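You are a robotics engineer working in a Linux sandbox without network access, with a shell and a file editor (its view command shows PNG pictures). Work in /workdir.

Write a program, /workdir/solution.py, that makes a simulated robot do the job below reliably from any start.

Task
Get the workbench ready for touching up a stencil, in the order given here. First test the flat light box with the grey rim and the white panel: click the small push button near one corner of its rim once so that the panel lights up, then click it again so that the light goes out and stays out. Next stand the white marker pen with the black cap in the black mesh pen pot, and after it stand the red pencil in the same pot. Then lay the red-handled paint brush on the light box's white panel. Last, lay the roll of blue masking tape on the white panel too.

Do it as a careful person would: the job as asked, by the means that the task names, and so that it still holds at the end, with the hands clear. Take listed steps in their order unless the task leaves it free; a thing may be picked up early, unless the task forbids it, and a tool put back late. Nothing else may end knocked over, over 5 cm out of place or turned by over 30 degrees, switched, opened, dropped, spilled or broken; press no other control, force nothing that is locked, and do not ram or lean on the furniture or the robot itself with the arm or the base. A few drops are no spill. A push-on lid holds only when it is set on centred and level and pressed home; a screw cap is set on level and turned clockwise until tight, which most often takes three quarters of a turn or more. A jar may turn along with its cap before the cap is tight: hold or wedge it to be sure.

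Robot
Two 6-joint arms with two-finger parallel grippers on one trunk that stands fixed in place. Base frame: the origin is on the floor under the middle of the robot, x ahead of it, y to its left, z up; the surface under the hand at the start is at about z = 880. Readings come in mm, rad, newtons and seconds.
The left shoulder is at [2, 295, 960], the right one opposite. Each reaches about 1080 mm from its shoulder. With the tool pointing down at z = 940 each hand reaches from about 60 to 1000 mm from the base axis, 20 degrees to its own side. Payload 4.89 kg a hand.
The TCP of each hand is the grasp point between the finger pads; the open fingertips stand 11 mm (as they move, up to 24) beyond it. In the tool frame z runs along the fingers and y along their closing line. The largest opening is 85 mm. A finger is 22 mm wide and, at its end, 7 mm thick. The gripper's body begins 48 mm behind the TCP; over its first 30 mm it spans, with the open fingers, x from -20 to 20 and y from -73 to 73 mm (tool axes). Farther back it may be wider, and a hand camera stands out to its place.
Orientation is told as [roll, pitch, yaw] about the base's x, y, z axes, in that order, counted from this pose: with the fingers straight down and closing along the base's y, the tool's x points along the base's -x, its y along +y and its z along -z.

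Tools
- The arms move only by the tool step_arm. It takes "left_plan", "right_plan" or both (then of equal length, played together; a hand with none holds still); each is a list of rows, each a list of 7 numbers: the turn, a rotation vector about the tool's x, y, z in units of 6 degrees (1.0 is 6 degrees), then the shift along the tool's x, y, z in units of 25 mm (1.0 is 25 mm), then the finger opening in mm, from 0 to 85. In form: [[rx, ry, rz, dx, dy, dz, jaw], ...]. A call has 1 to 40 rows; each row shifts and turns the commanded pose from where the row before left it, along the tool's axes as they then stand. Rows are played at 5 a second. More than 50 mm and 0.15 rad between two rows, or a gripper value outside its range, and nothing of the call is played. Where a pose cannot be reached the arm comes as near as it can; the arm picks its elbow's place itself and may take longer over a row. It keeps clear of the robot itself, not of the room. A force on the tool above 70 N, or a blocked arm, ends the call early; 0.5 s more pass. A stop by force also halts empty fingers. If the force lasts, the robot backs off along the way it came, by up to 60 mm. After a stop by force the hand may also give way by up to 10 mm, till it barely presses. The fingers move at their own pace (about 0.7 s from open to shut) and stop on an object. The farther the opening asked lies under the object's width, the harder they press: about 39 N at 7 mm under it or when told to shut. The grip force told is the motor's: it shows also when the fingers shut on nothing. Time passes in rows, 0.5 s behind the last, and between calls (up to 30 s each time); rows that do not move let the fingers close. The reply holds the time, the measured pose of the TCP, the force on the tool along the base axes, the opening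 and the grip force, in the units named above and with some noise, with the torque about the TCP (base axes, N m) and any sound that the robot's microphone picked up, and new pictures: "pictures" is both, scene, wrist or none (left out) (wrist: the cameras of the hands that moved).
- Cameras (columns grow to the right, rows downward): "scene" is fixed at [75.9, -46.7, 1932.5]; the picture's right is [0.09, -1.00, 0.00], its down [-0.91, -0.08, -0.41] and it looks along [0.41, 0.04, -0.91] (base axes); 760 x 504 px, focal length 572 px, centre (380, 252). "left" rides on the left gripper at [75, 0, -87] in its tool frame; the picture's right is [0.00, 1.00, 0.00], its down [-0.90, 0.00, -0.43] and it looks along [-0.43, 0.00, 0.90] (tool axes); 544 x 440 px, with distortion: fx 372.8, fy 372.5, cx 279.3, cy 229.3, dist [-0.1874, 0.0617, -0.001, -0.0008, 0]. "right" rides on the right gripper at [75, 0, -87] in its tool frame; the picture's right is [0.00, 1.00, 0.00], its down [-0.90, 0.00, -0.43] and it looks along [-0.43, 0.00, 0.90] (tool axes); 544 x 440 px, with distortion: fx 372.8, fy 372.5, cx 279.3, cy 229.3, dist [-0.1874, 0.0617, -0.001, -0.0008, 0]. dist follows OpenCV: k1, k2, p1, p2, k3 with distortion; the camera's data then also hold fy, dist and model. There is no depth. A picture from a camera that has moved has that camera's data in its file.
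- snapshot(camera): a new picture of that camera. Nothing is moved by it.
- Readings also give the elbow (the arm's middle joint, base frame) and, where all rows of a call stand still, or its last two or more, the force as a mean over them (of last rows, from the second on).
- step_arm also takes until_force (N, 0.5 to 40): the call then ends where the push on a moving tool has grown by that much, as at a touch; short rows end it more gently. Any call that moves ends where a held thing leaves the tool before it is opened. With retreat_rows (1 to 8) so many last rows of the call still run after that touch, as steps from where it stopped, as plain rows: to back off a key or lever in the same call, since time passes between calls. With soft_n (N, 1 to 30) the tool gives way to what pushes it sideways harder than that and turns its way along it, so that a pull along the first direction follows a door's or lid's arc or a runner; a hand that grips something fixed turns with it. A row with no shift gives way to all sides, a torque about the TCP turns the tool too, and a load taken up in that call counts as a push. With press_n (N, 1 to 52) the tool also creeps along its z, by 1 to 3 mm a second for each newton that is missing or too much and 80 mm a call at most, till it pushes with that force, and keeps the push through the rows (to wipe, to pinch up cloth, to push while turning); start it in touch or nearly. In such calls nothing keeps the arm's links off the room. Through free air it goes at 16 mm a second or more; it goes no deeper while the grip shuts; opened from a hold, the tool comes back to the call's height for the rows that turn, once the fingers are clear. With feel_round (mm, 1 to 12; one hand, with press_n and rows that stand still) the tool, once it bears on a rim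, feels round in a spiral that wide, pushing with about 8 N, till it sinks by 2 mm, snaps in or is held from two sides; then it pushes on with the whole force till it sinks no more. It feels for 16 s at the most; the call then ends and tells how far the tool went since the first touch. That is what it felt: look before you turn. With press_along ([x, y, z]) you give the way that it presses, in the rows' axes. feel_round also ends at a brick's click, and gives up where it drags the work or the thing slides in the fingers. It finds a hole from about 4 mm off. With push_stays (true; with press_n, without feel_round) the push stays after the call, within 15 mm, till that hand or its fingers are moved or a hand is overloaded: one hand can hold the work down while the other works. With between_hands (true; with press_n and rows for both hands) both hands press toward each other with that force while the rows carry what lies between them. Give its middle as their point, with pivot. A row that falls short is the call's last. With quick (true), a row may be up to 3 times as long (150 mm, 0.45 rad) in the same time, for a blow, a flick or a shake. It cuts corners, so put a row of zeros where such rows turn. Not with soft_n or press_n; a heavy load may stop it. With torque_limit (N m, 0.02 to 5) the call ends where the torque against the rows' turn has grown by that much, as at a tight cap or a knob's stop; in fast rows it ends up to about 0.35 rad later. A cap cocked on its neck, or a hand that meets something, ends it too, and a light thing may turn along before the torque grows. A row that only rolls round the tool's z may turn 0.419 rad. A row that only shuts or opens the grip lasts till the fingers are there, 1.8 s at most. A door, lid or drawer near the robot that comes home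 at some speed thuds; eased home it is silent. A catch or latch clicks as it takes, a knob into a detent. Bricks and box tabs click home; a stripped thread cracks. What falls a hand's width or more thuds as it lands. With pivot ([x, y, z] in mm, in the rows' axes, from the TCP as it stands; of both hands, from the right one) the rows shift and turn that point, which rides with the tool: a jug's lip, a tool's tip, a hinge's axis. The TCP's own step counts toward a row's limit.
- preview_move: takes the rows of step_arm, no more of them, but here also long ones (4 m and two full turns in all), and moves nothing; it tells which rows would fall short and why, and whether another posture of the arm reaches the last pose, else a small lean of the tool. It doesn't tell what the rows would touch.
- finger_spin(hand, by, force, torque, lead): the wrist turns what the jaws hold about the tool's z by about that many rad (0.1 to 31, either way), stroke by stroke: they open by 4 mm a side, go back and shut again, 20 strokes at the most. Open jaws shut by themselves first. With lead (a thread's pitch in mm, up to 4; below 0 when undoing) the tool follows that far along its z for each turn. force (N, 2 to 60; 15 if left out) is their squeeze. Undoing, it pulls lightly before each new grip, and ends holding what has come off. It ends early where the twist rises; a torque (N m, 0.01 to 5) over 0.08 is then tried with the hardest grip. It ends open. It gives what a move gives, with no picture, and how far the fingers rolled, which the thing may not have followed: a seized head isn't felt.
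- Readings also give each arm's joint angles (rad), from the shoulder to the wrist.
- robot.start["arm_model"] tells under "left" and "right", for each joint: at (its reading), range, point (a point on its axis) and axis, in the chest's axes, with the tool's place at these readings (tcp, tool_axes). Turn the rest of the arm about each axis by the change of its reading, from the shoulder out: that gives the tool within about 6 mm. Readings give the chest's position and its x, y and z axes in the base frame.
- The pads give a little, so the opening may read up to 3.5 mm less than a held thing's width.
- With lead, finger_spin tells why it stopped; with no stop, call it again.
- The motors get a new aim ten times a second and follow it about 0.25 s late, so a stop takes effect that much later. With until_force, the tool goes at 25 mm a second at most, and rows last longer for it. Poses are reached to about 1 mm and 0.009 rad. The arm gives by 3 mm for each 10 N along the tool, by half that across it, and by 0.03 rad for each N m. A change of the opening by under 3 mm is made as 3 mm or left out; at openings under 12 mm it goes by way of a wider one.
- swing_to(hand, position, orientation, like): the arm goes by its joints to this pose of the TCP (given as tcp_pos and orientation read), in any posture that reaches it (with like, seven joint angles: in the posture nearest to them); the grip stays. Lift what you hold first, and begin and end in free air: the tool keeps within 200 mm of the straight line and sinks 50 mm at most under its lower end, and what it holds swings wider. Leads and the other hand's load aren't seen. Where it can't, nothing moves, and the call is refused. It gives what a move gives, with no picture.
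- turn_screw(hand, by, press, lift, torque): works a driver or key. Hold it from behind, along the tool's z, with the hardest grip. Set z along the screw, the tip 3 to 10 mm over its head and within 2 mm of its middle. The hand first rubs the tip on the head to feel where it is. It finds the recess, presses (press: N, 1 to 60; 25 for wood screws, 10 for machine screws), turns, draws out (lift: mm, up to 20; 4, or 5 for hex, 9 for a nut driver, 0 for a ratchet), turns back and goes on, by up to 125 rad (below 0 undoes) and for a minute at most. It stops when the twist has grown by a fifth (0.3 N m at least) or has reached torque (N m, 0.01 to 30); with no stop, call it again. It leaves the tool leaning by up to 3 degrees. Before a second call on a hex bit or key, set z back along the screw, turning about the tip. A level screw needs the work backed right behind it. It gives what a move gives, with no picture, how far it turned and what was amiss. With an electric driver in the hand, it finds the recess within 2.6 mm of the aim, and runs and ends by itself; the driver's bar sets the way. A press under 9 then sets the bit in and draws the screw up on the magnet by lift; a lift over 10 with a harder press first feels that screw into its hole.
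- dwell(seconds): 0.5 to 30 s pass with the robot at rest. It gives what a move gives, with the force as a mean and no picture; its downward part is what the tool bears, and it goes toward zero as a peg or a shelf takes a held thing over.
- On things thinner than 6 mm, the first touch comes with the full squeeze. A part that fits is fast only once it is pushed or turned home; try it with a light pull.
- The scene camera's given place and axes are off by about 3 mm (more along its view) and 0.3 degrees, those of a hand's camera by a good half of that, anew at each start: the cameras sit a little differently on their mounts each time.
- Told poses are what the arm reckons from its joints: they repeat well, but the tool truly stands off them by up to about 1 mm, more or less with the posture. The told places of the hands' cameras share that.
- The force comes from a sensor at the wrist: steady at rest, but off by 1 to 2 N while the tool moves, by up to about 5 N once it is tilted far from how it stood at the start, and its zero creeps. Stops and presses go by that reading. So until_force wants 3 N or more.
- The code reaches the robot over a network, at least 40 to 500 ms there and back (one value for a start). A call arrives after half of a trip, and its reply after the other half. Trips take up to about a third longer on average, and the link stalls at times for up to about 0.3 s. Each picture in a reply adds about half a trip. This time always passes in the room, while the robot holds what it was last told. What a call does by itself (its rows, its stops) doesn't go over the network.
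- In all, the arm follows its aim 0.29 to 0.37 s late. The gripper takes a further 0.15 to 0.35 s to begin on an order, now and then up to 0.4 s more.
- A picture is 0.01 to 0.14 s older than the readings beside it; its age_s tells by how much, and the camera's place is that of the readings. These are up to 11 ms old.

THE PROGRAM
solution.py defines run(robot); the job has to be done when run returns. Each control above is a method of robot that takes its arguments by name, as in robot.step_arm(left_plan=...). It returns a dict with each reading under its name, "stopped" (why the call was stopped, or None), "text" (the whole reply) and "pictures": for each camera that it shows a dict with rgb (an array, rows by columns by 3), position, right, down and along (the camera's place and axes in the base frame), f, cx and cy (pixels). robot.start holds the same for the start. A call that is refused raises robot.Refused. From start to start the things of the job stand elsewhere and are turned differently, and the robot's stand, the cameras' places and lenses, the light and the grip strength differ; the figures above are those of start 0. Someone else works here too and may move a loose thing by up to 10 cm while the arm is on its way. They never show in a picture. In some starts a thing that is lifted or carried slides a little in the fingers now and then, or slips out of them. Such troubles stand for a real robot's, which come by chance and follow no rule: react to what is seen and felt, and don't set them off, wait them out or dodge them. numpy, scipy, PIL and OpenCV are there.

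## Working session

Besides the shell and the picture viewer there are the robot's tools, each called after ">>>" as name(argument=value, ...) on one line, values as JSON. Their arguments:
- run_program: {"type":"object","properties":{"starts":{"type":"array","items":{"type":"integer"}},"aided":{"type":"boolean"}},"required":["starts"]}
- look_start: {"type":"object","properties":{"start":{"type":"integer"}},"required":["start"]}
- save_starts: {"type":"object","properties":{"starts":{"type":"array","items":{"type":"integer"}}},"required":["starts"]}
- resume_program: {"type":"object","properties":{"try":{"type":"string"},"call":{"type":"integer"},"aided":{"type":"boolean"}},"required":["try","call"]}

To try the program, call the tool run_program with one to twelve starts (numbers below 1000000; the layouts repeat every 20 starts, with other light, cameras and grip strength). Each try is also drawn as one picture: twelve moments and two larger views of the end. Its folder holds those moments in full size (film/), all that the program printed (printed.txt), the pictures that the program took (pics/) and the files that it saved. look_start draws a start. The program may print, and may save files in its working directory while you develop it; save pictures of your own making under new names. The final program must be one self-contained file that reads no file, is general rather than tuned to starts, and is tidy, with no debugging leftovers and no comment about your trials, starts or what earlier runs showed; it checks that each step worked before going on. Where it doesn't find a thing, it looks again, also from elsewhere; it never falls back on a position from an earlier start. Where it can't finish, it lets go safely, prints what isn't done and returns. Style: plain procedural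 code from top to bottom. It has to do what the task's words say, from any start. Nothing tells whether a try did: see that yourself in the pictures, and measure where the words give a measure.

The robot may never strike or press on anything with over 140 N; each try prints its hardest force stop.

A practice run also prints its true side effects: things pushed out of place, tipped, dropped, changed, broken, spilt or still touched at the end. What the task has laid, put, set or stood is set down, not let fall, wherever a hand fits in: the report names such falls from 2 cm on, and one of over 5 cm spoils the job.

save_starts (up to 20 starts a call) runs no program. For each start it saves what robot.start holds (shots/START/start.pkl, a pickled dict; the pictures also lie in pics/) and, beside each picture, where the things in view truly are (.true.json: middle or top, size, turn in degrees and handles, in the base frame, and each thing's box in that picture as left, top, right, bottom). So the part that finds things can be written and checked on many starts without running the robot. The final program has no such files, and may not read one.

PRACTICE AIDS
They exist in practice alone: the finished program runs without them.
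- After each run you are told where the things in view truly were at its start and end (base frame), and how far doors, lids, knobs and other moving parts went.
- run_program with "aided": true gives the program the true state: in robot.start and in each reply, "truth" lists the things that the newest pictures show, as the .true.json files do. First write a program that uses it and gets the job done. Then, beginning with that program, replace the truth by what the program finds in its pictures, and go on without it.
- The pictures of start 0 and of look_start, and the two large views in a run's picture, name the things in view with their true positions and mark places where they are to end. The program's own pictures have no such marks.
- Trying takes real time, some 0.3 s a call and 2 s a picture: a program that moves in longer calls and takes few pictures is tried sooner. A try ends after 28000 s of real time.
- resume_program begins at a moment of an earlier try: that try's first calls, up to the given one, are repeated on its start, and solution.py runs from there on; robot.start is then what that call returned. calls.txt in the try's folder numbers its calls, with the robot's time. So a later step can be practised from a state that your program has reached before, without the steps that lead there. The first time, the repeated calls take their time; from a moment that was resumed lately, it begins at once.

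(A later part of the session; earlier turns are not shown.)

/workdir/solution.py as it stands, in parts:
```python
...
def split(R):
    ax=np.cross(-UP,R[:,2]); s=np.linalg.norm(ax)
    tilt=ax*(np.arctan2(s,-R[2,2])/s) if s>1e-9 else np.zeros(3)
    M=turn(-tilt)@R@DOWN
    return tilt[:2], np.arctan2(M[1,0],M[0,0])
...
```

View /workdir/dev/s.png

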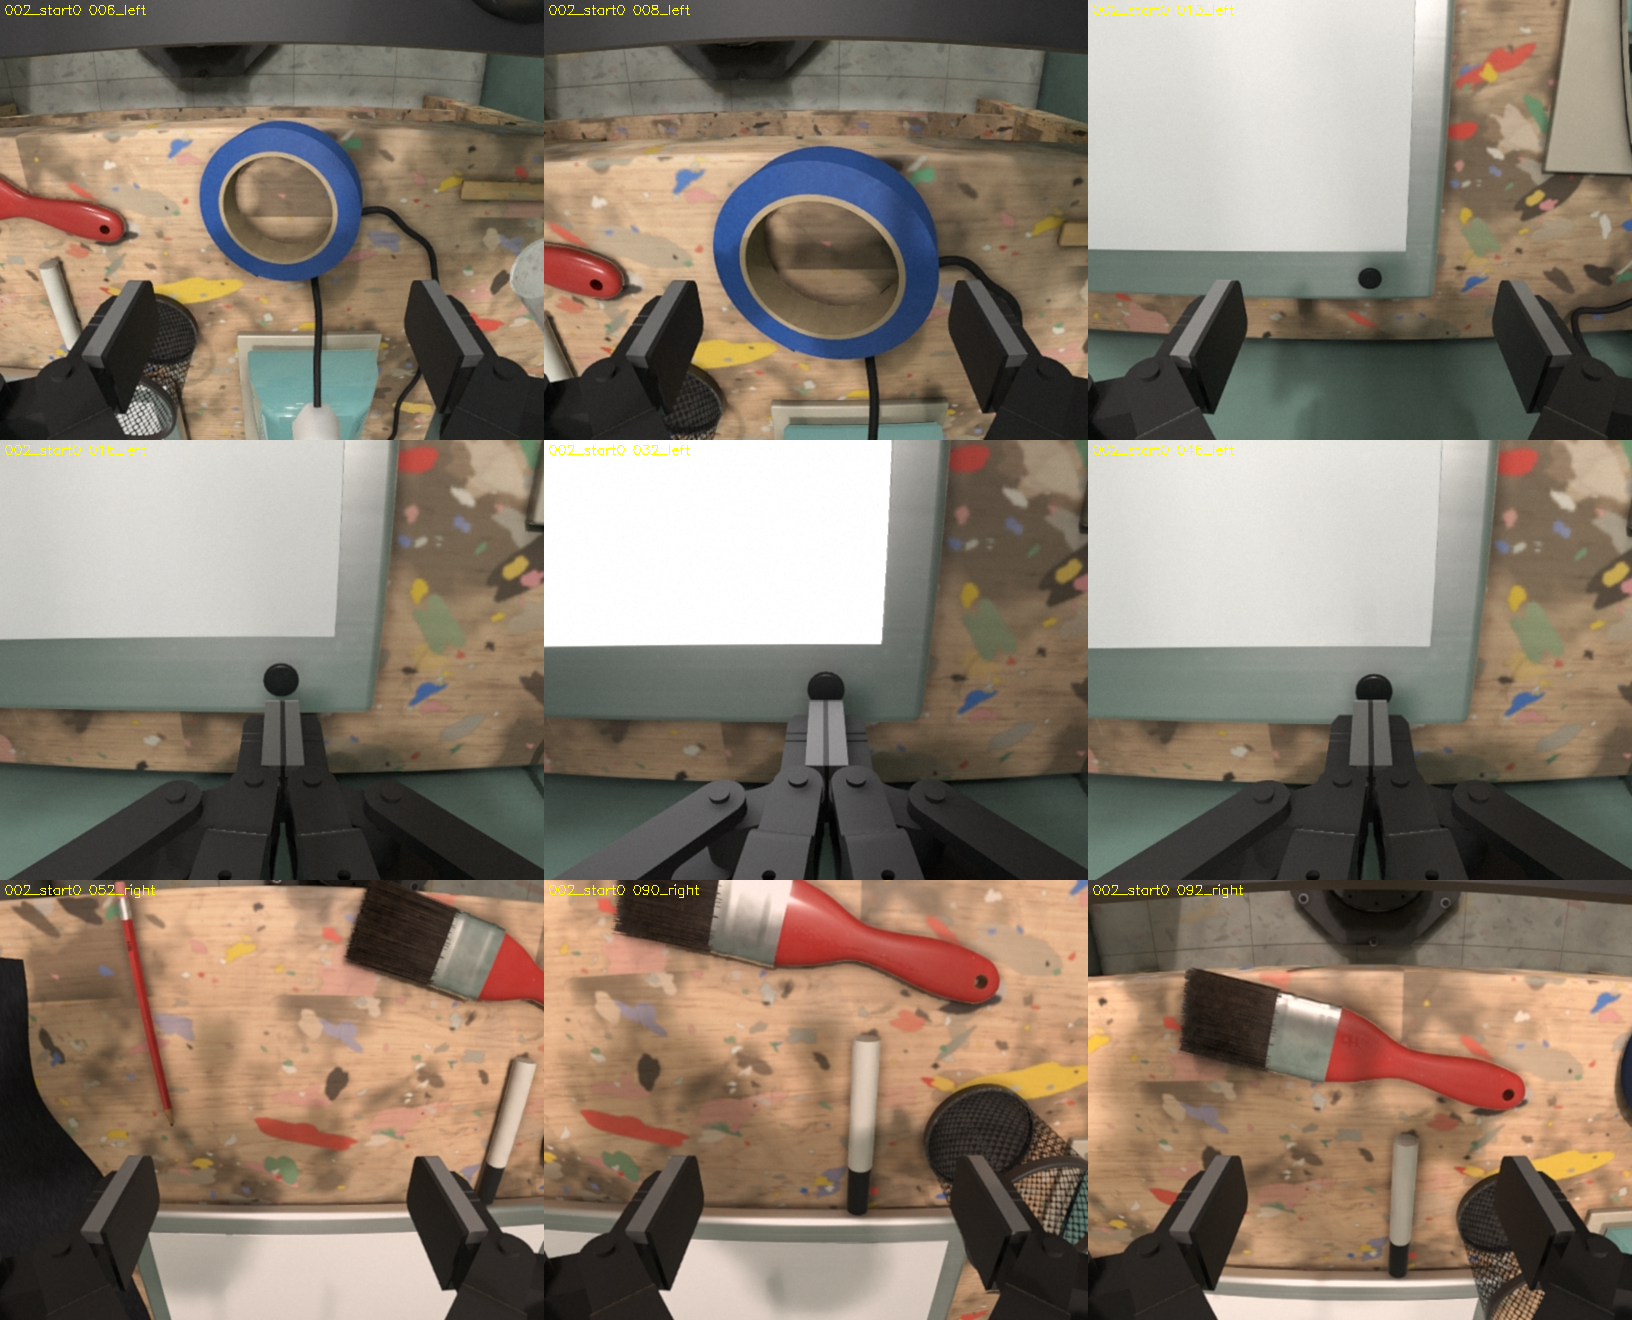

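View /workdir/dev/s2.png

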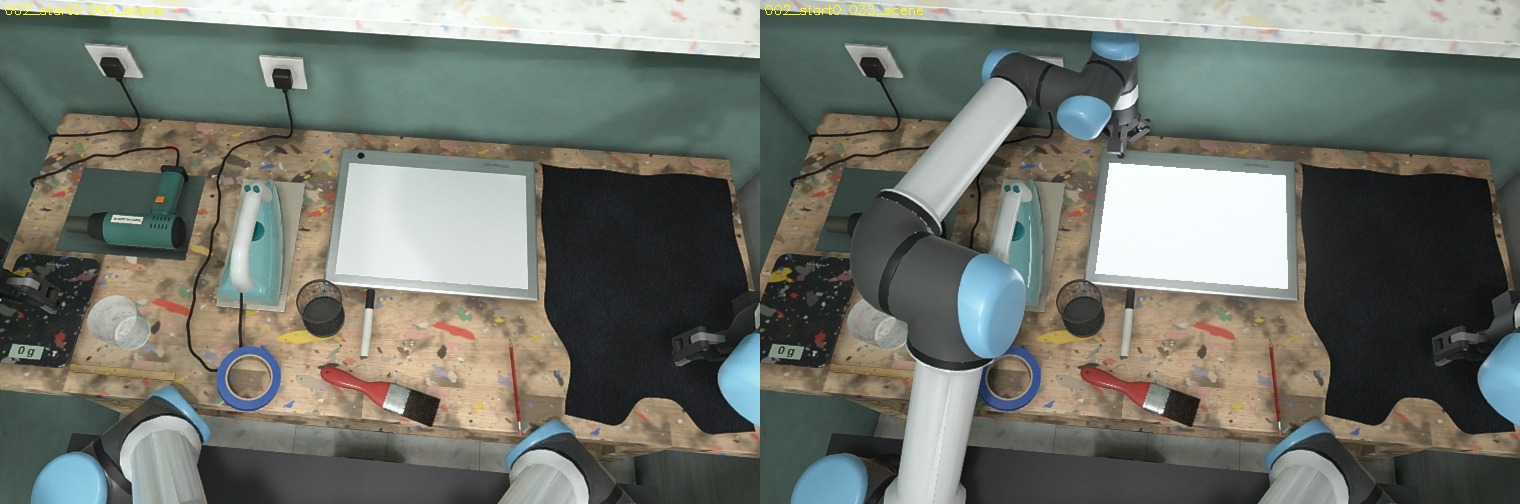

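```bash
cd /workdir; cat > dev/a_motion.py <<'E'
import cv2
import numpy as np
from scipy.optimize import least_squares, minimize
from scipy.spatial.transform import Rotation

# All lengths are in mm, in the base frame unless said otherwise.
UP = np.array([0.0, 0.0, 1.0])
DOWN = np.diag([-1.0, 1.0, -1.0])
SIDE = {"left": 1, "right": -1}
JOINT_LOW = np.array([-2.9, -1.55, 0.2, -1.05, 0.4, -2.95])
JOINT_HIGH = np.array([2.9, 1.85, 2.72, 4.6, 2.74, 2.95])
UPPER_ARM, FOREARM, WRIST_SIDE, WRIST_LINK, HAND_LENGTH = 425.0, 392.0, 134.0, 100.0, 242.0

BENCH = 880.0
BOX_TOP = BENCH + 22
BOX_HALF = np.array([160.0, 210.0])
PANEL_HALF = np.array([126.0, 185.0])
PANEL_SHIFT = -9.0
POT_RADIUS, POT_FLOOR, POT_RIM = 40.0, BENCH + 6, BENCH + 98
TAPE_OUTER, TAPE_CORE, TAPE_INNER, TAPE_WIDTH = 56.0, 41.0, 38.0, 25.0
SHELF_UNDERSIDE = BENCH + 510
# Length, width and height of the long things as they lie.
SIZE = {"marker": (132.0, 17.0, 17.0), "pencil": (172.0, 7.6, 7.6), "brush": (220.0, 51.0, 17.0)}

# What the program knows: the robot, its last reply, the jaws' orders, what the
# hands hold, and the things as last seen, each as (middle, unit direction).
state = {}
seen = {}


# ---------------------------------------------------------------- geometry

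def unit(v):
    return np.asarray(v, float) / np.linalg.norm(v)


def heading(angle):
    return np.array([np.cos(angle), np.sin(angle), 0.0])


def turn(vector):
    return cv2.Rodrigues(np.array(vector, float))[0]


def flat_axes(direction):
    """Axes of a lying thing: along it, across it, up."""
    along = heading(np.arctan2(direction[1], direction[0]))
    return np.column_stack([along, np.cross(UP, along), UP])


def tool_axes(camera_side, fingers):
    """Tool axes with z along `fingers` and x as near to `camera_side` as can be."""
    z = unit(fingers)
    y = unit(np.cross(z, camera_side))
    return np.column_stack([np.cross(y, z), y, z])


def fingertip(opening):
    """How far the fingertips stand beyond the TCP."""
    return float(np.interp(opening, [20, 30, 45, 60, 85], [23.9, 23.4, 21.6, 18.7, 10.8]))


def chain(a, b, radius, count):
    """Spheres (x, y, z, radius) in a row from a to b."""
    return np.column_stack([np.linspace(a, b, count), np.full(count, float(radius))])


def placed(spheres, p, R):
    return np.column_stack([spheres[:, :3] @ R.T + p, spheres[:, 3]])


# ---------------------------------------------------------------- the arm's shape

def solve_arm(hand, p, R):
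    """Joint angles and the links as spheres (inner links, wrist), or None if out of reach."""
    side = SIDE[hand]
    base = np.array([60.0, 420.0 * side, 960.0])
    z = R[:, 2]
    wrist3 = p - HAND_LENGTH * z
    reach = wrist3 - base
    radius = np.hypot(reach[0], reach[1])
    if radius < WRIST_SIDE + 40:
        return None
    pan = np.arctan2(reach[1], reach[0]) + side * np.arcsin(WRIST_SIDE / radius)
    ahead, inward = heading(pan), -side * heading(pan + np.pi / 2)
    link = unit(np.cross(z, -side * inward))
    wrist2 = wrist3 - WRIST_LINK * link
    out, high = (wrist2 - base) @ ahead, wrist2[2] - base[2]
    cosine = (out ** 2 + high ** 2 - UPPER_ARM ** 2 - FOREARM ** 2) / (2 * UPPER_ARM * FOREARM)
    if abs(cosine) > 1:
        return None
    bend = np.arccos(cosine)
    lift = np.arctan2(out, high) - np.arctan2(FOREARM * np.sin(bend), UPPER_ARM + FOREARM * cosine)
    joints = np.array([-side * pan, lift, bend,
                       lift + bend + np.pi / 2 - np.arctan2(link @ ahead, link[2]),
                       np.arccos(np.clip(z @ inward, -1, 1)),
                       side * np.arctan2(np.cross(link, R[:, 0]) @ z, -link @ R[:, 0])])
    elbow = base + UPPER_ARM * (np.sin(lift) * ahead + np.cos(lift) * UP)
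    wrist1 = wrist2 - WRIST_SIDE * inward
    inner = np.vstack([chain(base, base + 165 * inward, 62, 4),
                       chain(base + 138 * inward, elbow + 138 * inward, 50, 9),
                       chain(elbow - 10 * inward, elbow + 160 * inward, 62, 4),
                       chain(elbow, wrist1, 42, 10)])
    wrist = np.vstack([chain(wrist1 - 25 * inward, wrist2, 44, 5),
                       chain(wrist2 - 25 * link, wrist3, 44, 4),
                       chain(wrist3 - 25 * z, wrist3 + 95 * z, 44, 4)])
    return joints, inner, wrist


def gripper_shape(opening):
    """The gripper as spheres in the tool frame: (finger pads, the rest with the camera)."""
    half, tip = opening / 2, fingertip(opening)
    pads, rest = [], [chain([0, -20, -70], [0, 20, -70], 23, 3), chain([0, 0, -108], [0, 0, -140], 40, 2),
                      chain([75, 0, -97], [80, 0, -105], 22, 2), chain([40, 0, -125], [65, 0, -115], 12, 3)]
    for s in (-1, 1):
        knuckle, hinge = [s * (half + 27), tip - 52], [s * (53 + 0.14 * opening), -64 - 0.25 * opening]
        for x in (-7, 7):
            pads.append(chain([x, s * (half + 4), tip - 4], [x, s * (half + 4), tip - 36], 4.5, 5))
            rest.append(chain([x, s * (half + 10), tip - 40], [x, *knuckle], 8, 3))
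            rest.append(chain([x, *knuckle], [x, *hinge], 8, 5))
            rest.append(chain([1.6 * x, s * (half + 8), tip - 50], [1.6 * x, s * 14, -70], 9, 3))
        rest.append(chain([0, *hinge], [0, s * 30, -86], 13, 3))
    return np.vstack(pads), np.vstack(rest)


def hand_pose(hand):
    now = state["now"]
    R = Rotation.from_euler("xyz", now[hand + "_orientation"]).as_matrix() @ DOWN
    return np.array(now[hand + "_tcp_pos"], float), R


def whole_arm(hand):
    """All spheres of an arm as it stands."""
    p, R = hand_pose(hand)
    arm = solve_arm(hand, p, R)
    gripper = placed(np.vstack(gripper_shape(state["now"][hand + "_opening"])), p, R)
    return np.vstack([gripper, *arm[1:]]) if arm else gripper


def other(hand):
    return "left" if hand == "right" else "right"


# ---------------------------------------------------------------- clearance

def obstacles(skip=()):
    """Upright prisms with round corners: x, y, direction, half sizes, corner radius, foot, top."""
    shapes = {"box": (*BOX_HALF, 0, BOX_TOP), "pot": (0, 0, POT_RADIUS, POT_RIM), "iron": (130, 35, 30, BENCH + 165)}
    found = []
    for name, (middle, direction) in seen.items():
        if name in skip:
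            continue
        if name == "tape":
            shape = (0, 0, TAPE_OUTER + 2, middle[2] + TAPE_WIDTH / 2 + TAPE_OUTER * np.hypot(*direction[:2]))
        elif name in SIZE:
            length, width, height = SIZE[name]
            shape = (length / 2 * np.hypot(*direction[:2]), 0, width / 2,
                     middle[2] + height / 2 + length / 2 * abs(direction[2]))
        else:
            shape = shapes[name]
        found.append([*middle[:2], *flat_axes(direction)[:2, 0], *shape[:3], 0, shape[3]])
    # The shelf reaches out over the light box's middle; the wall is just behind the box.
    box_x = seen["box"][0][0] if "box" in seen else 580.0
    found.append([box_x + 475, 0, 1, 0, 500, 2000, 0, SHELF_UNDERSIDE, 3000])
    found.append([max(box_x, 580.0) + 705, 0, 1, 0, 500, 2000, 0, 0, 3000])
    return np.array(found, float)


def gap_to(spheres, prisms):
    x, y, c, s, half_a, half_b, corner, foot, top = prisms.T
    dx, dy, z = spheres[:, :1] - x, spheres[:, 1:2] - y, spheres[:, 2:3]
    a, b = np.abs(dx * c + dy * s) - half_a, np.abs(dy * c - dx * s) - half_b
    aside = np.hypot(np.maximum(a, 0), np.maximum(b, 0)) + np.minimum(np.maximum(a, b), 0) - corner
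    above = np.maximum(foot - z, z - top)
    gap = np.hypot(np.maximum(aside, 0), np.maximum(above, 0)) + np.minimum(np.maximum(aside, above), 0)
    return (gap - spheres[:, 3:]).min()


def gap_between(a, b):
    return (np.linalg.norm(a[:, None, :3] - b[None, :, :3], axis=2) - a[:, 3:] - b[:, 3]).min()


def clearance(hand, poses, opening, skip=(), load=None):
    """The least gap to the room and the robot over these poses; -inf if one is out of reach."""
    prisms, far_arm = obstacles(skip), whole_arm(other(hand))
    pads, rest = gripper_shape(opening)
    least, last = np.inf, None
    for p, R in poses:
        arm = solve_arm(hand, p, R)
        if arm is None or (arm[0] < JOINT_LOW).any() or (arm[0] > JOINT_HIGH).any():
            return -np.inf
        joints, inner, wrist = arm
        if last is not None and np.abs(joints - last).max() > 1.0:
            return -np.inf
        last = joints
        body = np.vstack([placed(rest, p, R), wrist])
        if load is not None:
            body = np.vstack([placed(load, p, R), body])
        hand_end = body[:-len(wrist)]
        least = min(least, gap_to(np.vstack([placed(pads, p, R), body, inner]), prisms),
                    (body[:, 2] - body[:, 3]).min() - BENCH,
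                    gap_between(hand_end, inner) - 10, gap_between(wrist, inner[:13]) - 10,
                    gap_between(np.vstack([body[::3], wrist, inner]), far_arm) - 25)
    return least


# ---------------------------------------------------------------- moving

def lean_and_spin(hand, p, R):
    """The tool's lean from upright and its spin, counted the way the last joint can turn."""
    axis = np.cross(-UP, R[:, 2])
    lean = axis * np.arctan2(np.linalg.norm(axis), -R[2, 2]) / max(np.linalg.norm(axis), 1e-9)
    upright = turn(-lean) @ R @ DOWN
    spin = np.arctan2(upright[1, 0], upright[0, 0])
    arm = solve_arm(hand, p, R)
    if arm:
        spin += 2 * np.pi * np.round((SIDE[hand] * (arm[0][5] - arm[0][0]) - spin) / (2 * np.pi))
    return lean, spin


def line(hand, start, goal, step=35.0):
    """Poses from start (left out) to goal, at most `step` apart."""
    (p0, _), (p1, _) = start, goal
    (lean0, spin0), (lean1, spin1) = lean_and_spin(hand, *start), lean_and_spin(hand, *goal)
    angle = np.linalg.norm(lean1 - lean0) + abs(spin1 - spin0)
    count = int(np.ceil(max(np.linalg.norm(p1 - p0) / step, angle / 0.13, 1)))
    return [(p0 + t * (p1 - p0), turn(lean0 + t * (lean1 - lean0)) @ turn((spin0 + t * (spin1 - spin0)) * UP) @ DOWN)
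            for t in np.arange(1, count + 1) / count]


def play(hand, poses, **options):
    """Plays the poses; returns why the robot stopped early, or None."""
    p, R = hand_pose(hand)
    rows = []
    for next_p, next_R in poses:
        rotation = Rotation.from_matrix(R.T @ next_R).as_rotvec(degrees=True) / 6
        rows.append([*rotation.tolist(), *(R.T @ (next_p - p) / 25).tolist(), float(state["jaw"][hand])])
        p, R = next_p, next_R
    for first in range(0, len(rows), 40):
        state["now"] = state["robot"].step_arm(**{hand + "_plan": rows[first:first + 40]}, **options)
        trace(hand, poses[min(first + 40, len(poses)) - 1])  # DEV
        if state["now"]["stopped"]:
            return state["now"]["stopped"]
    return None


def move(hand, p, R, step=35.0, **options):
    return play(hand, line(hand, hand_pose(hand), (p, R), step), **options)


def shift(hand, by, step=35.0, **options):
    p, R = hand_pose(hand)
    return move(hand, p + by, R, step, **options)


def set_jaw(hand, opening):
    state["jaw"][hand] = opening
    play(hand, [hand_pose(hand)] * 5)


def route(hand, start, goal, opening, skip=(), load=None):
    """The lowest of several ways from start to goal that is clear: (poses, least gap)."""
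    (p0, R0), (p1, R1) = start, goal
    wanted = min(25.0, clearance(hand, [start], opening, skip, load), clearance(hand, [goal], opening, skip, load)) - 3
    ways = [[]]
    for height in max(p0[2], p1[2]) + np.array([0, 40, 90, 150]):
        over0, over1 = np.array([*p0[:2], height]), np.array([*p1[:2], height])
        ways.append([(over0, R0), (over1, R1)])
    for height in (1060.0, 1120.0, 1190.0):
        for x, y in ((400.0, 100.0), (450.0, 0.0), (400.0, 250.0)):
            open_air = np.array([x, y * SIDE[hand], height])
            ways.append([(np.array([*p0[:2], max(p0[2], height - 60)]), R0), (open_air, R0), (open_air, R1),
                         (np.array([*p1[:2], max(p1[2], height - 60)]), R1)])
    best = ([], -np.inf)
    for way in ways:
        stops = [start, *way, goal]
        poses = [pose for a, b in zip(stops, stops[1:]) for pose in line(hand, a, b, 35.0 if load is None else 25.0)]
        gap = clearance(hand, poses, opening, skip, load)
        if gap > best[1]:
            best = (poses, gap)
        if gap >= wanted:
            break
    return best


def travel(hand, p, R, skip=()):
    """Goes to a pose by a clear way; tells whether the hand got there."""
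    load = state["load"][hand]
    opening = state["now"][hand + "_opening"] if load is not None else max(state["jaw"][hand], state["now"][hand + "_opening"])
    start = hand_pose(hand)
    poses, gap = route(hand, start, (p, R), opening, skip, load)
    print("   route", hand, len(poses), round(gap, 1))  # DEV
    if not poses or gap < min(2.0, clearance(hand, [start], opening, skip, load) - 2):
        return False
    if play(hand, poses):
        return False
    at, axes = hand_pose(hand)
    return np.linalg.norm(at - p) < 6 and Rotation.from_matrix(axes.T @ R).magnitude() < 0.06


def rest_pose(hand):
    """Off to the hand's own side, out of the scene camera's way."""
    return np.array([420.0, 345.0 * SIDE[hand], 1130.0]), DOWN
E
cat > dev/t_plan.py <<'E'
import sys,time,json,pickle
exec(open('dev/a_motion.py').read())
def truth(s):
    T={}
    for c in ['scene','left','right']:
        for t in json.load(open(f'shots/{s}/pics/000_{c}.true.json'))['things']: T[t['name']]=t
    return T
def fill(s):
    T=truth(s); b=np.array(T['light box power button']['centre']); seen.clear(); X=heading(0)
    c=lambda n:np.array(T[n]['centre'])
    seen['box']=(b+[-140,-165,0],X); seen['iron']=(b+[-215,180,0],X); seen['pot']=(c('pen pot'),X)
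    seen['marker']=(c('black marker')+[4,0,0.5],X)
    seen['pencil']=(c('pencil'),heading(np.radians(T['pencil']['yaw'])))
    seen['brush']=(c('paint brush'),heading(np.radians(T['paint brush']['yaw'])))
    seen['tape']=(c('masking tape'),unit([-.17,-.17,1]))
    state['now']={}
    for h in SIDE: state['now'].update({h+'_tcp_pos':rest_pose(h)[0],h+'_orientation':[0,0,0],h+'_opening':85})
def pen_grasp(name,end,tilt,below):
    m,d=seen[name]; L,w,h=SIZE[name]; foot=end*d
    R=tool_axes(foot,np.sin(tilt)*foot-np.cos(tilt)*UP)
    grip=m+foot*(L/2-below)
    corner=np.array([-11*min(1,tilt/0.15),0,fingertip(w)])
    p=np.array([grip[0],grip[1],BENCH+1])-R@corner
    return p,R,m+foot*L/2,foot
if __name__=='__main__':
  for s in range(20):
    fill(s); print('start',s, 'rest',[round(clearance(h,[rest_pose(h)],85)) for h in SIDE])
    for name,below in(('marker',112),('pencil',142)):
        o=[]
        for h in SIDE:
            for end in(1,-1):
                r=[]
                for tilt in(20,30,40,50):
                    p,R,f,d=pen_grasp(name,end,np.radians(tilt),below)
                    g=clearance(h,[(p-k*R[:,2],R) for k in(0,20,50,85)],SIZE[name][1]+16,[name])
                    r.append('  .' if g<0 else '%3d'%g)
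                o.append(h[0]+'%+d'%end+''.join(r))
        print('  ',name,' | '.join(o))
    for h in SIDE:
      for tilt in (45,):
        r=[]
        for az in range(0,360,20):
            t=np.radians(tilt);hd=heading(np.radians(az)); R=tool_axes(-UP,np.sin(t)*hd-np.cos(t)*UP)
            g=clearance(h,[(np.array([*seen['pot'][0][:2],z])-20*R[:,2],R) for z in(1000,1060,1120,1170)],30,['pot'])
            r.append('  .' if g<0 else '%3d'%min(g,99))
        print('   rel',h[0],tilt,''.join(r))
E
time python3 dev/t_plan.py
```

```text
start 0 rest [74, 88]
   marker l+1 20 23 15  8 | l-1 11  8  2  . | r+1 20 23 15  8 | r-1 11  8  2  .
   pencil l+1 11  .  .  . | l-1  .  .  . 14 | r+1  .  .  .  . | r-1 32 29 26 21
   rel l 45  43 51 45 49 58 66 25  .  .  .  .  .  .  .  .  .  5 26
   rel r 45  43 57 60 66 72 66 53  0  .  .  .  .  .  .  .  .  . 26
start 1 rest [104, 104]
   marker l+1 13 22 15  8 | l-1 13  8  2  . | r+1 13 22 15  8 | r-1 13  8  2  .
   pencil l+1  .  .  .  . | l-1  8  .  .  . | r+1 15 12  8  3 | r-1 32 29 21  2
   rel l 45  47 49 46 48 12 19 40  .  .  .  .  .  .  .  .  . 15 32
   rel r 45  47 50 55 62 57 52 48 27  .  .  .  .  .  .  .  . 15 32
start 2 rest [74, 104]
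   marker l+1 13 20 21 12 | l-1 13  8  2  . | r+1 13 20 21 12 | r-1 13  8  2  .
   pencil l+1  .  .  .  . | l-1 31  7  .  . | r+1 32 29 26 21 | r-1 31 29 25 21
   rel l 45  49 50 45 49 58 67 32  .  .  .  .  .  .  .  .  . 11 32
   rel r 45  49 60 63 69 74 67 60  8  .  .  .  .  .  .  .  .  3 32
start 3 rest [76, 104]
   marker l+1  .  .  .  . | l-1 13  8  2  . | r+1  .  .  .  . | r-1 13  8  2  .
   pencil l+1  .  .  .  . | l-1 18 17  .  . | r+1 15 16 17 18 | r-1 18 19 19 14
   rel l 45  67 50 45 49 58 70 80  .  . 39  4  .  2 39 48 63 42 58
   rel r 45  51 67 72 75 79 83 80 70 48 37  .  .  .  .  .  .  . 45
start 4 rest [74, 104]
   marker l+1 13 22 15  8 | l-1 13  8  2  . | r+1 13 22 15  8 | r-1 13  8  2  .
   pencil l+1 20 15 10  . | l-1  .  5  .  . | r+1 20 15 10  4 | r-1 32  .  .  .
   rel l 45  47 50 45 49 57 52 48  .  .  .  .  .  .  .  .  . 15 32
   rel r 45  47 50 55 62 57 52 48 27  .  .  .  .  .  .  .  .  . 32
start 5 rest [23, 88]
   marker l+1  .  .  .  . | l-1 13  8  2  . | r+1  .  .  .  . | r-1 13  8  2  .
   pencil l+1  5  .  .  . | l-1 30 10  .  . | r+1 32 29 26 21 | r-1 30 10  .  .
   rel l 45  60 47 46 52 62 73 69  .  .  6 17  .  .  . 17 27 32 57
   rel r 45  50 64 87 99 96 91 88 53  7  .  .  .  .  .  .  . 23 15
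start 6 rest [74, 104]
   marker l+1 13 22 19 10 | l-1 13  8  2  . | r+1 13 22 19 10 | r-1 13  8  2  .
   pencil l+1 21  .  .  3 | l-1  .  .  .  . | r+1 32 29 19  7 | r-1 28 24 19 14
   rel l 45  47 50 45 49 57 52 48  .  .  .  .  .  .  .  .  . 15 32
   rel r 45  47 50 55 62 57 52 48 27  .  .  .  .  .  .  .  .  . 32
start 7 rest [104, 104]
   marker l+1  .  .  3  7 | l-1 13  8  2  . | r+1  .  .  3  7 | r-1 13  8  2  .
   pencil l+1  7  .  .  . | l-1  .  .  .  . | r+1  .  .  .  . | r-1 32 29 26 21
   rel l 45  60 48 46 14  .  .  .  .  .  .  .  .  .  . 14 14 31 56
   rel r 45  63 81 85 91 91 85 80 27  .  .  .  .  .  . 14 14 31 49
start 8 rest [59, 64]
   marker l+1 13 13  9  4 | l-1 13  8  2  . | r+1 13 13  9  4 | r-1 13  8  2  .
   pencil l+1 27 25 21 15 | l-1  .  .  .  . | r+1 27 25 21 15 | r-1  .  .  .  .
   rel l 45  47 47 46 53 57 52 32  .  .  .  .  .  .  .  .  . 15 32
   rel r 45  47 50 55 62 57 52 48 27  .  .  .  .  .  .  .  . 15 32
start 9 rest [23, 91]
   marker l+1  .  .  .  . | l-1 13  8  2  . | r+1  .  .  .  . | r-1 13  8  2  .
   pencil l+1  .  .  .  . | l-1 21  .  .  . | r+1 17 15 10  6 | r-1 28 26 23  8
   rel l 45  57 46 47 53 63 75 87  .  . 29 10  .  . 26 16  .  . 45
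   rel r 45  32 61 82 86 90 95 89 70 32  4  .  .  .  .  .  8  .  .
start 10 rest [52, 59]
   marker l+1  2  .  .  . | l-1 13  8  2  . | r+1  2  .  .  . | r-1 13  8  2  .
   pencil l+1 18  2  .  . | l-1  .  .  .  . | r+1 18 14 10  5 | r-1 22  4  1  1
   rel l 45  49 46 50 59 71 51  .  . 60 54 10  . 17 54 63 55 73 64
   rel r 45  48 61 77 81 86 88 83 79 60 54 10  .  .  . 18 23 12 35
start 11 rest [76, 104]
   marker l+1  2  1  0  . | l-1 13  8  2  . | r+1  2  1  0  . | r-1 13  8  2  .
   pencil l+1 29 22 12  . | l-1  .  .  .  . | r+1 29 22  9  . | r-1 32 29 26 21
   rel l 45  47 50 46 47 54 52 48 27  .  .  .  .  .  .  .  . 15 32
   rel r 45  30 50 55 62 57 52 48 27  .  .  .  .  .  .  .  .  .  .
start 12 rest [78, 104]
   marker l+1  .  .  .  . | l-1 13  8  2  . | r+1  .  .  .  . | r-1 13  8  2  .
   pencil l+1 17  .  .  . | l-1  .  .  .  . | r+1 17 16 13  4 | r-1 32 29 25 20
   rel l 45  62 48 46 51 60 72 85  .  . 36 17  .  . 30 38 56 80 79
   rel r 45  54 72 81 84 89 94 93 77 51 32 17  .  .  .  .  . 28 46
start 13 rest [95, 104]
   marker l+1 13 22 15  8 | l-1 13  8  2  . | r+1 13 22 15  8 | r-1 13  8  2  .
   pencil l+1  .  .  .  . | l-1 13 10  .  . | r+1 32 29 26 17 | r-1  .  .  .  .
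   rel l 45  47 50 45 49 57 52 48  .  .  .  .  .  .  .  .  . 15 32
   rel r 45  47 50 55 62 57 52 48 27  .  .  .  .  .  .  .  . 15 32
start 14 rest [52, 87]
   marker l+1 13 22 26 22 | l-1 13  8  2  . | r+1 13 22 26 22 | r-1 13  8  2  .
   pencil l+1  .  .  .  . | l-1 14  .  .  . | r+1 26 22 17 11 | r-1 32 29 21  1
   rel l 45  47 47 46 53 57 52 32  .  .  .  .  .  .  .  .  . 15 32
   rel r 45  47 50 55 62 57 52 48 27  .  .  .  .  .  .  .  . 15 32
start 15 rest [23, 91]
   marker l+1  .  3 11  8 | l-1 13  8  2  . | r+1  .  3 11  8 | r-1 13  8  2  .
   pencil l+1  .  .  .  . | l-1 21  1  .  . | r+1 32 29 22 13 | r-1 32 29 25  .
   rel l 45  64 49 46 50 60 71 46  .  .  .  .  .  .  .  9  8 24 47
   rel r 45  51 66 76 82 83 77 72 23  .  .  .  .  .  .  .  . 14 37
start 16 rest [52, 86]
   marker l+1 13 22 15  8 | l-1 13  8  2  . | r+1 13 22 15  8 | r-1 13  8  2  .
   pencil l+1  .  .  .  . | l-1 22  .  .  . | r+1 30 28 26 21 | r-1 22 19 15  9
   rel l 45  47 47 46 53 57 52 32  .  .  .  .  .  .  .  .  . 15 32
   rel r 45  47 50 55 62 57 52 48 27  .  .  .  .  .  .  .  . 15 32
start 17 rest [73, 104]
   marker l+1 13 22 15  8 | l-1 13  8  2  . | r+1 13 22 15  8 | r-1 13  8  2  .
   pencil l+1  .  .  .  . | l-1 16 13  3  . | r+1 16 17 18 19 | r-1 16 16 14  .
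   rel l 45  47 50 46 48 56 52 48  .  .  .  .  .  .  .  .  . 15 32
   rel r 45  47 50 55 62 57 52 48 27  .  .  .  .  .  .  .  .  . 21
start 18 rest [30, 74]
   marker l+1  .  .  .  . | l-1 13  8  2  . | r+1  .  .  .  . | r-1 13  8  2  .
   pencil l+1  .  .  .  . | l-1 23  .  .  . | r+1 30 27 24 21 | r-1 28 26 21  0
   rel l 45  54 46 47 55 65 77  .  .  . 19 26  .  .  6 28 40 62 76
   rel r 45  50 65 89 99 99 99 98 65 29  .  .  .  .  .  . 18 31 45
start 19 rest [78, 104]
   marker l+1  4  4  3  3 | l-1 13  8  2  . | r+1  4  4  3  3 | r-1 13  8  2  .
   pencil l+1  .  .  .  . | l-1 30 23  4  . | r+1 32 29 26 21 | r-1 30 23  4  .
   rel l 45  57 52 46 48 57 68 49  .  .  .  .  .  .  .  4  1 18 40
   rel r 45  57 64 69 75 76 70 65 18  .  .  .  .  .  .  .  .  . 40
real	0m4.389s
user	0m4.355s
sys	0m0.095s
```

```bash
cd /workdir; cat > dev/b_truth.py <<'E'


# ---------------------------------------------------------------- looking (aided)
NAMES={"marker":"black marker","pencil":"pencil","brush":"paint brush","tape":"masking tape","pot":"pen pot","box":"light box power button","iron":"iron"}
def look(camera, names):
    reply=state["robot"].snapshot(camera=camera)
    T={t["name"]:t for t in reply["truth"]}
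    state["T"]=T; state["picture"]=reply["pictures"][camera]
    got=[]
    for n in names:
        if NAMES[n] not in T: continue
        t=T[NAMES[n]]; c=np.array(t["centre"],float); X=heading(0)
        if n=="box": seen[n]=(c+[-140,-165,0],X); state["button"]=c+[0,0,2]
        elif n in("pot","iron"): seen[n]=(c,X)
        elif n=="marker":
            d=unit(np.array(T["marker cap"]["centre"])-c) if "marker cap" in T else heading(np.radians(t["yaw"]-90))
            seen[n]=(c+4*d,d)
        elif n=="tape":
            a=np.radians(t["tilt"]); seen[n]=(c,np.sin(a)*heading(np.radians(-135))+np.cos(a)*UP)
        else: seen[n]=(c,heading(np.radians(t["yaw"])))
        got.append(n)
    return got
def spy(hand,name,tag,camera=None):
    look(camera or hand,[]); p,R=hand_pose(hand)
    for n in [NAMES[name]]+(["marker cap"] if name=="marker" else [])+(["pen pot"] if "pot" in tag else []):
        t=state["T"].get(n)
        if t: print("SPY",tag,n,t["centre"],"yaw",t.get("yaw"),"tilt",t.get("tilt"),t.get("foot_top_z"),"in hand",(R.T@(np.array(t["centre"])-p)).round(1))
        else: print("SPY",tag,n,"unseen")
E
cat > dev/z_dev.py <<'E'


def trace(hand, goal):  # DEV
    now = state["now"]  # DEV
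    p, R = hand_pose(hand)  # DEV
    heard = [l for l in now["text"].split("\n") if l.startswith("heard")]  # DEV
    print("  t%.0f" % now["time"], hand[0], p.round(1), "err", (p - goal[0]).round(1), "F", now[hand + "_wrist_force"], "jaw", now[hand + "_opening"], now[hand + "_grasp_force"], *heard, (now["stopped"] or "")[:110])  # DEV
E
cat > dev/c_job.py <<'E'


# ---------------------------------------------------------------- the job (aided draft)

def park(hand):
    p, R = rest_pose(hand)
    if np.linalg.norm(hand_pose(hand)[0] - p) > 10:
        state["jaw"][hand] = 40
        return travel(hand, p, R)
    return True


def grasps(name):
    """Ways to take a thing: (cost, TCP, tool axes, width at the grip, opening before)."""
    middle, direction = seen[name]
    if name == "tape":
        for angle in np.radians(np.arange(0, 360, 20)):
            along = unit(np.cross(direction, heading(angle)))
            wall = middle + np.cross(along, direction) * (TAPE_OUTER + TAPE_INNER) / 2
            for camera_side in (along, -along):
                yield 0, wall + direction * (TAPE_WIDTH / 2 - 20 + fingertip(20)), tool_axes(camera_side, -direction), 19.5, 40
        return
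    length, width, height = SIZE[name]
    ground = middle[2] - height / 2
    if name == "brush":
        for cost, place, grip_width in ((0, 32, 51), (6, -62, 27)):
            for flip, camera_side in ((0, direction), (2, -direction)):
                p = middle + place * direction
                p[2] = ground + 1.5 + fingertip(grip_width)
                yield cost + flip, p, tool_axes(camera_side, -UP), grip_width, grip_width + 20
        return
    for cost, foot in ((0, direction), (2, -direction)):
        for tilt in (20, 25, 30, 35, 40):
            R = tool_axes(foot, np.sin(np.radians(tilt)) * foot - np.cos(np.radians(tilt)) * UP)
            corner = middle - foot * (length / 2 - (22 if name == "marker" else 30))
            corner[2] = ground + 1
            yield cost + abs(tilt - 30) / 5, corner - R @ [-11, 0, fingertip(width)], R, width, width + 18


def choose_grasp(name):
    best = None
    for hand in SIDE:
        here, axes = hand_pose(hand)
        for cost, p, R, width, opening in grasps(name):
            gap = clearance(hand, [(p - back * R[:, 2], R) for back in (0, 20, 45, 90)], opening, [name])
            cost += 3 * (hand == ("right" if name == "tape" else "left")) + Rotation.from_matrix(axes.T @ R).magnitude()
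            merit = min(gap, 14) - cost
            if gap > 1 and (best is None or merit > best[0]):
                best = (merit, hand, p, R, width, opening)
    return best and best[1:]


def pick(name):
    for _ in range(4):
        plan = choose_grasp(name)
        if not plan:
            return None
        hand, p, R, width, opening = plan
        print("grasp", name, hand, p.round(1), R[:, 2].round(2), R[:, 0].round(2))
        above = p - 90 * R[:, 2]
        here, axes = hand_pose(hand)
        if np.linalg.norm(here - above) < 15 and Rotation.from_matrix(axes.T @ R).magnitude() < 0.2:
            break
        park(other(hand))
        state["jaw"][hand] = opening
        if not travel(hand, above, R) or name not in look(hand, [name]):
            return None
    move(hand, above, R)
    move(hand, p - 8 * R[:, 2], R, step=5, until_force=6)
    spy(hand, name, "low")
    move(hand, p, R, step=2, until_force=4)
    if name == "pencil":
        shift(hand, -5 * UP, step=0.8, until_force=3)
        shift(hand, 0.6 * UP)
    set_jaw(hand, 0)
    spy(hand, name, "closed")
    p, R = hand_pose(hand)
    middle, direction = seen.pop(name)
    state["grip"] = (R.T @ (middle - p), R.T @ direction)
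    if name == "tape":
        ring = [(*(middle + 45 * unit(np.cross(direction, heading(a)))), 14) for a in np.arange(0, 6.2, 0.4)]
    else:
        length, width, height = SIZE[name]
        ring = chain(middle - direction * (length - width) / 2, middle + direction * (length - width) / 2, width / 2, 10)
    state["load"][hand] = placed(np.array(ring), -R.T @ p, R.T)
    shift(hand, 50 * UP, step=10)
    spy(hand, name, "lifted")
    if state["now"][hand + "_opening"] < 2:
        state["load"][hand] = None
        return None
    return hand


def let_go(hand, opening):
    set_jaw(hand, opening)
    state["load"][hand] = None


def stand(name, offset):
    hand = pick(name)
    if not hand:
        return False
    middle, direction = state["grip"]
    direction = direction * np.sign(direction @ middle)
    foot = middle + direction * SIZE[name][0] / 2
    spot = np.array([*seen["pot"][0][:2], POT_FLOOR]) + offset
    best = None
    lean = np.radians(8)
    tilt = np.arctan2(direction[0], direction[2]) - lean
    for azimuth in np.radians(np.arange(0, 360, 15)):
        R = tool_axes(-UP, np.sin(tilt) * heading(azimuth) - np.cos(tilt) * UP)
        p = spot + 6 * heading(azimuth) - R @ foot
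        back = -R @ direction
        gap = clearance(hand, [(p + back * k, R) for k in (0, 60, 135)], 30, ["pot", "marker"])
        merit = min(gap, 50) - 8 * abs(lean_and_spin(hand, p, R)[1] - lean_and_spin(hand, *hand_pose(hand))[1])
        if best is None or merit > best[0]:
            best = (merit, p, R, back, azimuth)
    _, p, R, back, azimuth = best
    print("release", np.degrees(azimuth), p.round(1))
    ok = travel(hand, p + back * (115 if name == "marker" else 135), R)
    spy(hand, name, "over pot")
    spy(hand, name, "over pot", "scene")
    if not ok:
        state["load"][hand] = None
        set_jaw(hand, 40)
        return False
    move(hand, p + 10 * back, R, step=5, until_force=4)
    move(hand, p - 8 * back, R, step=1.5, until_force=3)
    spy(hand, name, "in pot")
    let_go(hand, SIZE[name][1] + 22)
    spy(hand, name, "opened pot")
    shift(hand, -70 * R[:, 2], step=15)
    spy(hand, name, "away pot")
    return True


def lay(name, place):
    hand = pick(name)
    if not hand:
        return False
    middle, direction = state["grip"]
    spot = seen["box"][0] + [PANEL_SHIFT + place[0], place[1], 0]
    spot[2] = BOX_TOP + (TAPE_WIDTH / 2 if name == "tape" else 8.5)
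    best = None
    for azimuth in np.radians(np.arange(0, 360, 15) if name == "tape" else [90, 270]):
        R = tool_axes(heading(azimuth), -UP)
        p = spot - R @ middle
        gap = clearance(hand, [(p + UP * k, R) for k in (0, 60)], 60, ["box"])
        merit = min(gap, 30) - 8 * abs(lean_and_spin(hand, p, R)[1] - lean_and_spin(hand, *hand_pose(hand))[1])
        if best is None or merit > best[0]:
            best = (merit, p, R)
    _, p, R = best
    ok = travel(hand, p + 35 * UP, R)
    spy(hand, name, "over box")
    if not ok:
        state["load"][hand] = None
        set_jaw(hand, 70)
        return False
    move(hand, p - 6 * UP, R, step=2, until_force=4)
    spy(hand, name, "down")
    let_go(hand, state["now"][hand + "_opening"] + 18)
    shift(hand, 90 * UP, step=20)
    spy(hand, name, "away")
    return True


def run(robot):
    seen.clear()
    state.update(robot=robot, now=robot.start, jaw={"left": 85, "right": 85}, load={"left": None, "right": None})
    for hand in SIDE:
        park(hand)
    look("scene", list(NAMES))
    if "box" not in seen:
        travel("left", np.array([480, 0, 1060.0]), DOWN)
        look("left", ["box"])
    state["jaw"]["left"] = 0
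    b = state["button"]
    travel("left", b + [-20, 0, 110], DOWN)
    look("left", ["box"])
    b = state["button"]
    move("left", b + [0, 0, 34], DOWN)
    look("left", [])
    for k in range(2):
        move("left", b + [0, 0, 16], DOWN, step=1, until_force=6)
        move("left", b + [0, 0, 34], DOWN)
        look("left", [])
    shift("left", 80 * UP)
    for name in ("marker", "pencil", "brush", "tape"):
        for attempt in range(3):
            for hand in SIDE:
                park(hand)
            look("scene", [n for n in NAMES if n != "marker" or name == "marker"])
            if name not in seen:
                continue
            if name == "marker" and stand(name, np.zeros(3)):
                break
            if name == "pencil" and stand(name, np.array([0, -15.0, 0])):
                break
            if name == "brush" and lay(name, (-55, -50)):
                break
            if name == "tape" and lay(name, (45, 95)):
                break
    for hand in SIDE:
        park(hand)
    look("scene", [])
E
cat dev/a_motion.py dev/b_truth.py dev/c_job.py dev/z_dev.py > solution.py; cp solution.py dev/aided_v1.py
```

```text
(no output)
```

>>> run_program(starts=[0], aided=true)

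```text
start 0: the program ran to its end; ended at 201 s after 115 calls; force stops 0; side effects: none; picture: runs/003_start0/film.png
truly, at the start (base frame, mm): light box power button middle [770.0, 55.0, 902.0], slid to -0.0 (shut 0.0, open 2.0); black marker middle [398.0, 5.0, 888.0], turned 90.0 degrees; pen pot middle [408.0, 91.0, 929.0], turned 87.0 degrees; pencil middle [306.0, -275.0, 884.0], turned 6.0 degrees; paint brush middle [273.0, -28.0, 888.0], turned -105.0 degrees; light box top top [621.0, -110.0, 902.0], turned 90.0 degrees; masking tape middle [274.0, 208.0, 906.0], turned 73.0 degrees; light box middle [630.0, -110.0, 891.0], turned 90.0 degrees; iron heat dial middle [540.0, 235.0, 967.0], turned to 0.0 degrees (shut 0.0, open 270.0); marker cap middle [448.0, 5.0, 888.0], turned 90.0 degrees; iron middle [555.0, 235.0, 964.0], turned 180.0 degrees; spare black shirt panel middle [529.0, -535.0, 880.0], its own corners [[793.0, -736.0, 880.0], [798.0, -338.0, 880.0], [264.0, -363.0, 880.0], [264.0, -700.0, 880.0]], 100% lying open; ceramic iron rest middle [555.0, 235.0, 884.0], turned 90.0 degrees; iron cord middle [570.0, 295.0, 901.0]
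truly, at the end (base frame, mm): light box power button middle [770.0, 55.0, 902.0], slid to -0.0 (shut 0.0, open 2.0); black marker middle [397.0, 77.0, 951.0], turned 133.0 degrees; pen pot middle [406.0, 89.0, 929.0], turned 80.0 degrees; pencil middle [419.0, 100.0, 956.0], turned 56.0 degrees; paint brush middle [566.0, -161.0, 910.0], turned -91.0 degrees; light box top top [621.0, -110.0, 902.0], turned 90.0 degrees; masking tape middle [665.0, -14.0, 914.0], turned 93.0 degrees; iron heat dial middle [542.0, 236.0, 967.0], turned to 0.0 degrees (shut 0.0, open 270.0); mixing cup middle [345.0, 450.0, 928.0], turned 90.0 degrees; iron middle [556.0, 236.0, 964.0], turned 180.0 degrees; iron cord middle [562.0, 285.0, 904.0]; heat gun switch middle [609.0, 444.0, 932.0], slid to -0.0 (shut 0.0, open 12.0); heat gun middle [606.0, 506.0, 911.0], turned 90.0 degrees; ceramic iron rest middle [555.0, 235.0, 884.0], turned 90.0 degrees; stirring stick middle [270.0, 450.0, 882.0], turned 90.0 degrees; marker cap middle [396.0, 99.0, 906.0], turned 133.0 degrees
truly, parts that move: light box power button slides from 0 (shut) to 2 (open) mm: -0 at the start, -0 to 1.1 on the way, -0 at the end; iron heat dial turns from 0 (shut) to 270 (open) degrees: 0 at the start, 0 to 0 on the way, 0 at the end; heat gun switch slides from 0 (shut) to 12 (open) mm: -0 at the start, -0 to -0 on the way, -0 at the end; kitchen scale tare button slides from 0 (shut) to 2 (open) mm: -0 at the start, -0 to -0 on the way, -0 at the end
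5.0, 940.0] in hand [  1.9 -45.8  14.5]
  t153 l [276.7 250.7 980.7] err [-2.1  0.1  0.3] F [-0.5, -0.5, -1.5] jaw 16.8 38.8 
SPY lifted masking tape [272.0, 208.0, 960.0] yaw 66.0 tilt 13 [933.0, 987.0] in hand [ -0.4 -46.1  12. ]
   route left 27 13.7
  t160 l [682.9  34.1 969.3] err [4.  4.1 4.3] F [0.4, 0.4, -0.7] jaw 16.3 38.2 
SPY over box masking tape [671.0, -10.0, 954.0] yaw 60.0 tilt 0 [941.0, 967.0] in hand [  0.5 -45.7  15.1]
  t163 l [682.7  34.1 969.4] err [-0.2  0.   0.1] F [0.0, -0.6, 0.2] jaw 70.8 0.0 
   route left 23 25.1
  t168 l [ 418.7  345.5 1128.6] err [-1.3  0.5 -1.4] F [-0.2, -0.8, 0.4] jaw 39.6 0.0 
grasp tape left [655.8  36.3 930.4] [-0. -0. -1.] [-0.98 -0.17  0.  ]
   route left 22 23.4
  t174 l [ 657.1   37.  1020.2] err [ 1.3  0.7 -0.2] F [0.1, -0.5, 0.1] jaw 39.6 0.1 
grasp tape left [655.8  36.3 930.4] [-0. -0. -1.] [-0.98 -0.17  0.  ]
  t175 l [ 655.8   35.8 1020.3] err [-0.  -0.5 -0.1] F [-0.3, 0.0, 0.0] jaw 39.6 0.1 
  t179 l [655.9  35.8 939.4] err [ 0.1 -0.5  1. ] F [0.1, -0.3, 0.3] jaw 39.6 0.1 
SPY low masking tape [664.0, -10.0, 914.0] yaw 89.0 tilt 0 [902.0, 927.0] in hand [ -0.  -46.3  25.7]
  t181 l [655.7  36.5 930. ] err [-0.1  0.2 -0.4] F [-0.2, -0.2, 0.0] jaw 39.6 0.1 
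  t183 l [655.7  36.5 930.1] err [0.  0.  0.1] F [0.6, -0.1, 0.0] jaw 17.6 38.7 
SPY closed masking tape [663.0, -9.0, 915.0] yaw 89.0 tilt 0 [902.0, 927.0] in hand [  0.7 -46.1  15. ]
  t185 l [655.9  36.4 980.4] err [ 0.2 -0.1  0.3] F [0.0, 0.2, -1.5] jaw 17.6 39.3 
SPY lifted masking tape [663.0, -9.0, 965.0] yaw 89.0 tilt 0 [952.0, 977.0] in hand [  0.9 -46.   15.3]
   route left 1 32.8
  t186 l [653.3  30.5 965. ] err [-0.4 -0.1 -0.5] F [0.1, 0.1, -1.1] jaw 17.6 38.9 
SPY over box masking tape [665.0, -14.0, 950.0] yaw 94.0 tilt 0 [937.0, 962.0] in hand [  0.1 -45.9  15.2]
  t191 l [653.5  30.5 930.1] err [-0.2 -0.1  5.6] F [-0.4, -0.4, -0.2] jaw 17.6 38.6 stopped in row 21 (left hand): the force on the tool changed by as much as was asked; the commanded pose now l
SPY down masking tape [665.0, -14.0, 915.0] yaw 93.0 tilt 0 [902.0, 927.0] in hand [  0.4 -46.   15. ]
  t194 l [653.5  30.5 930.1] err [0. 0. 0.] F [-0.2, -0.4, -0.1] jaw 35.5 0.0 
  t195 l [ 653.5   30.4 1020.2] err [ 0.  -0.1  0.1] F [0.5, -0.3, -0.6] jaw 35.5 0.2 
SPY away masking tape [665.0, -14.0, 914.0] yaw 93.0 tilt 0 [902.0, 927.0] in hand [  0.5 -46.1 106.1]
   route left 22 24.1
  t201 l [ 419.1  344.1 1130.3] err [-0.9 -0.9  0.3] F [-0.1, -0.2, -0.5] jaw 40.4 0.1
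```

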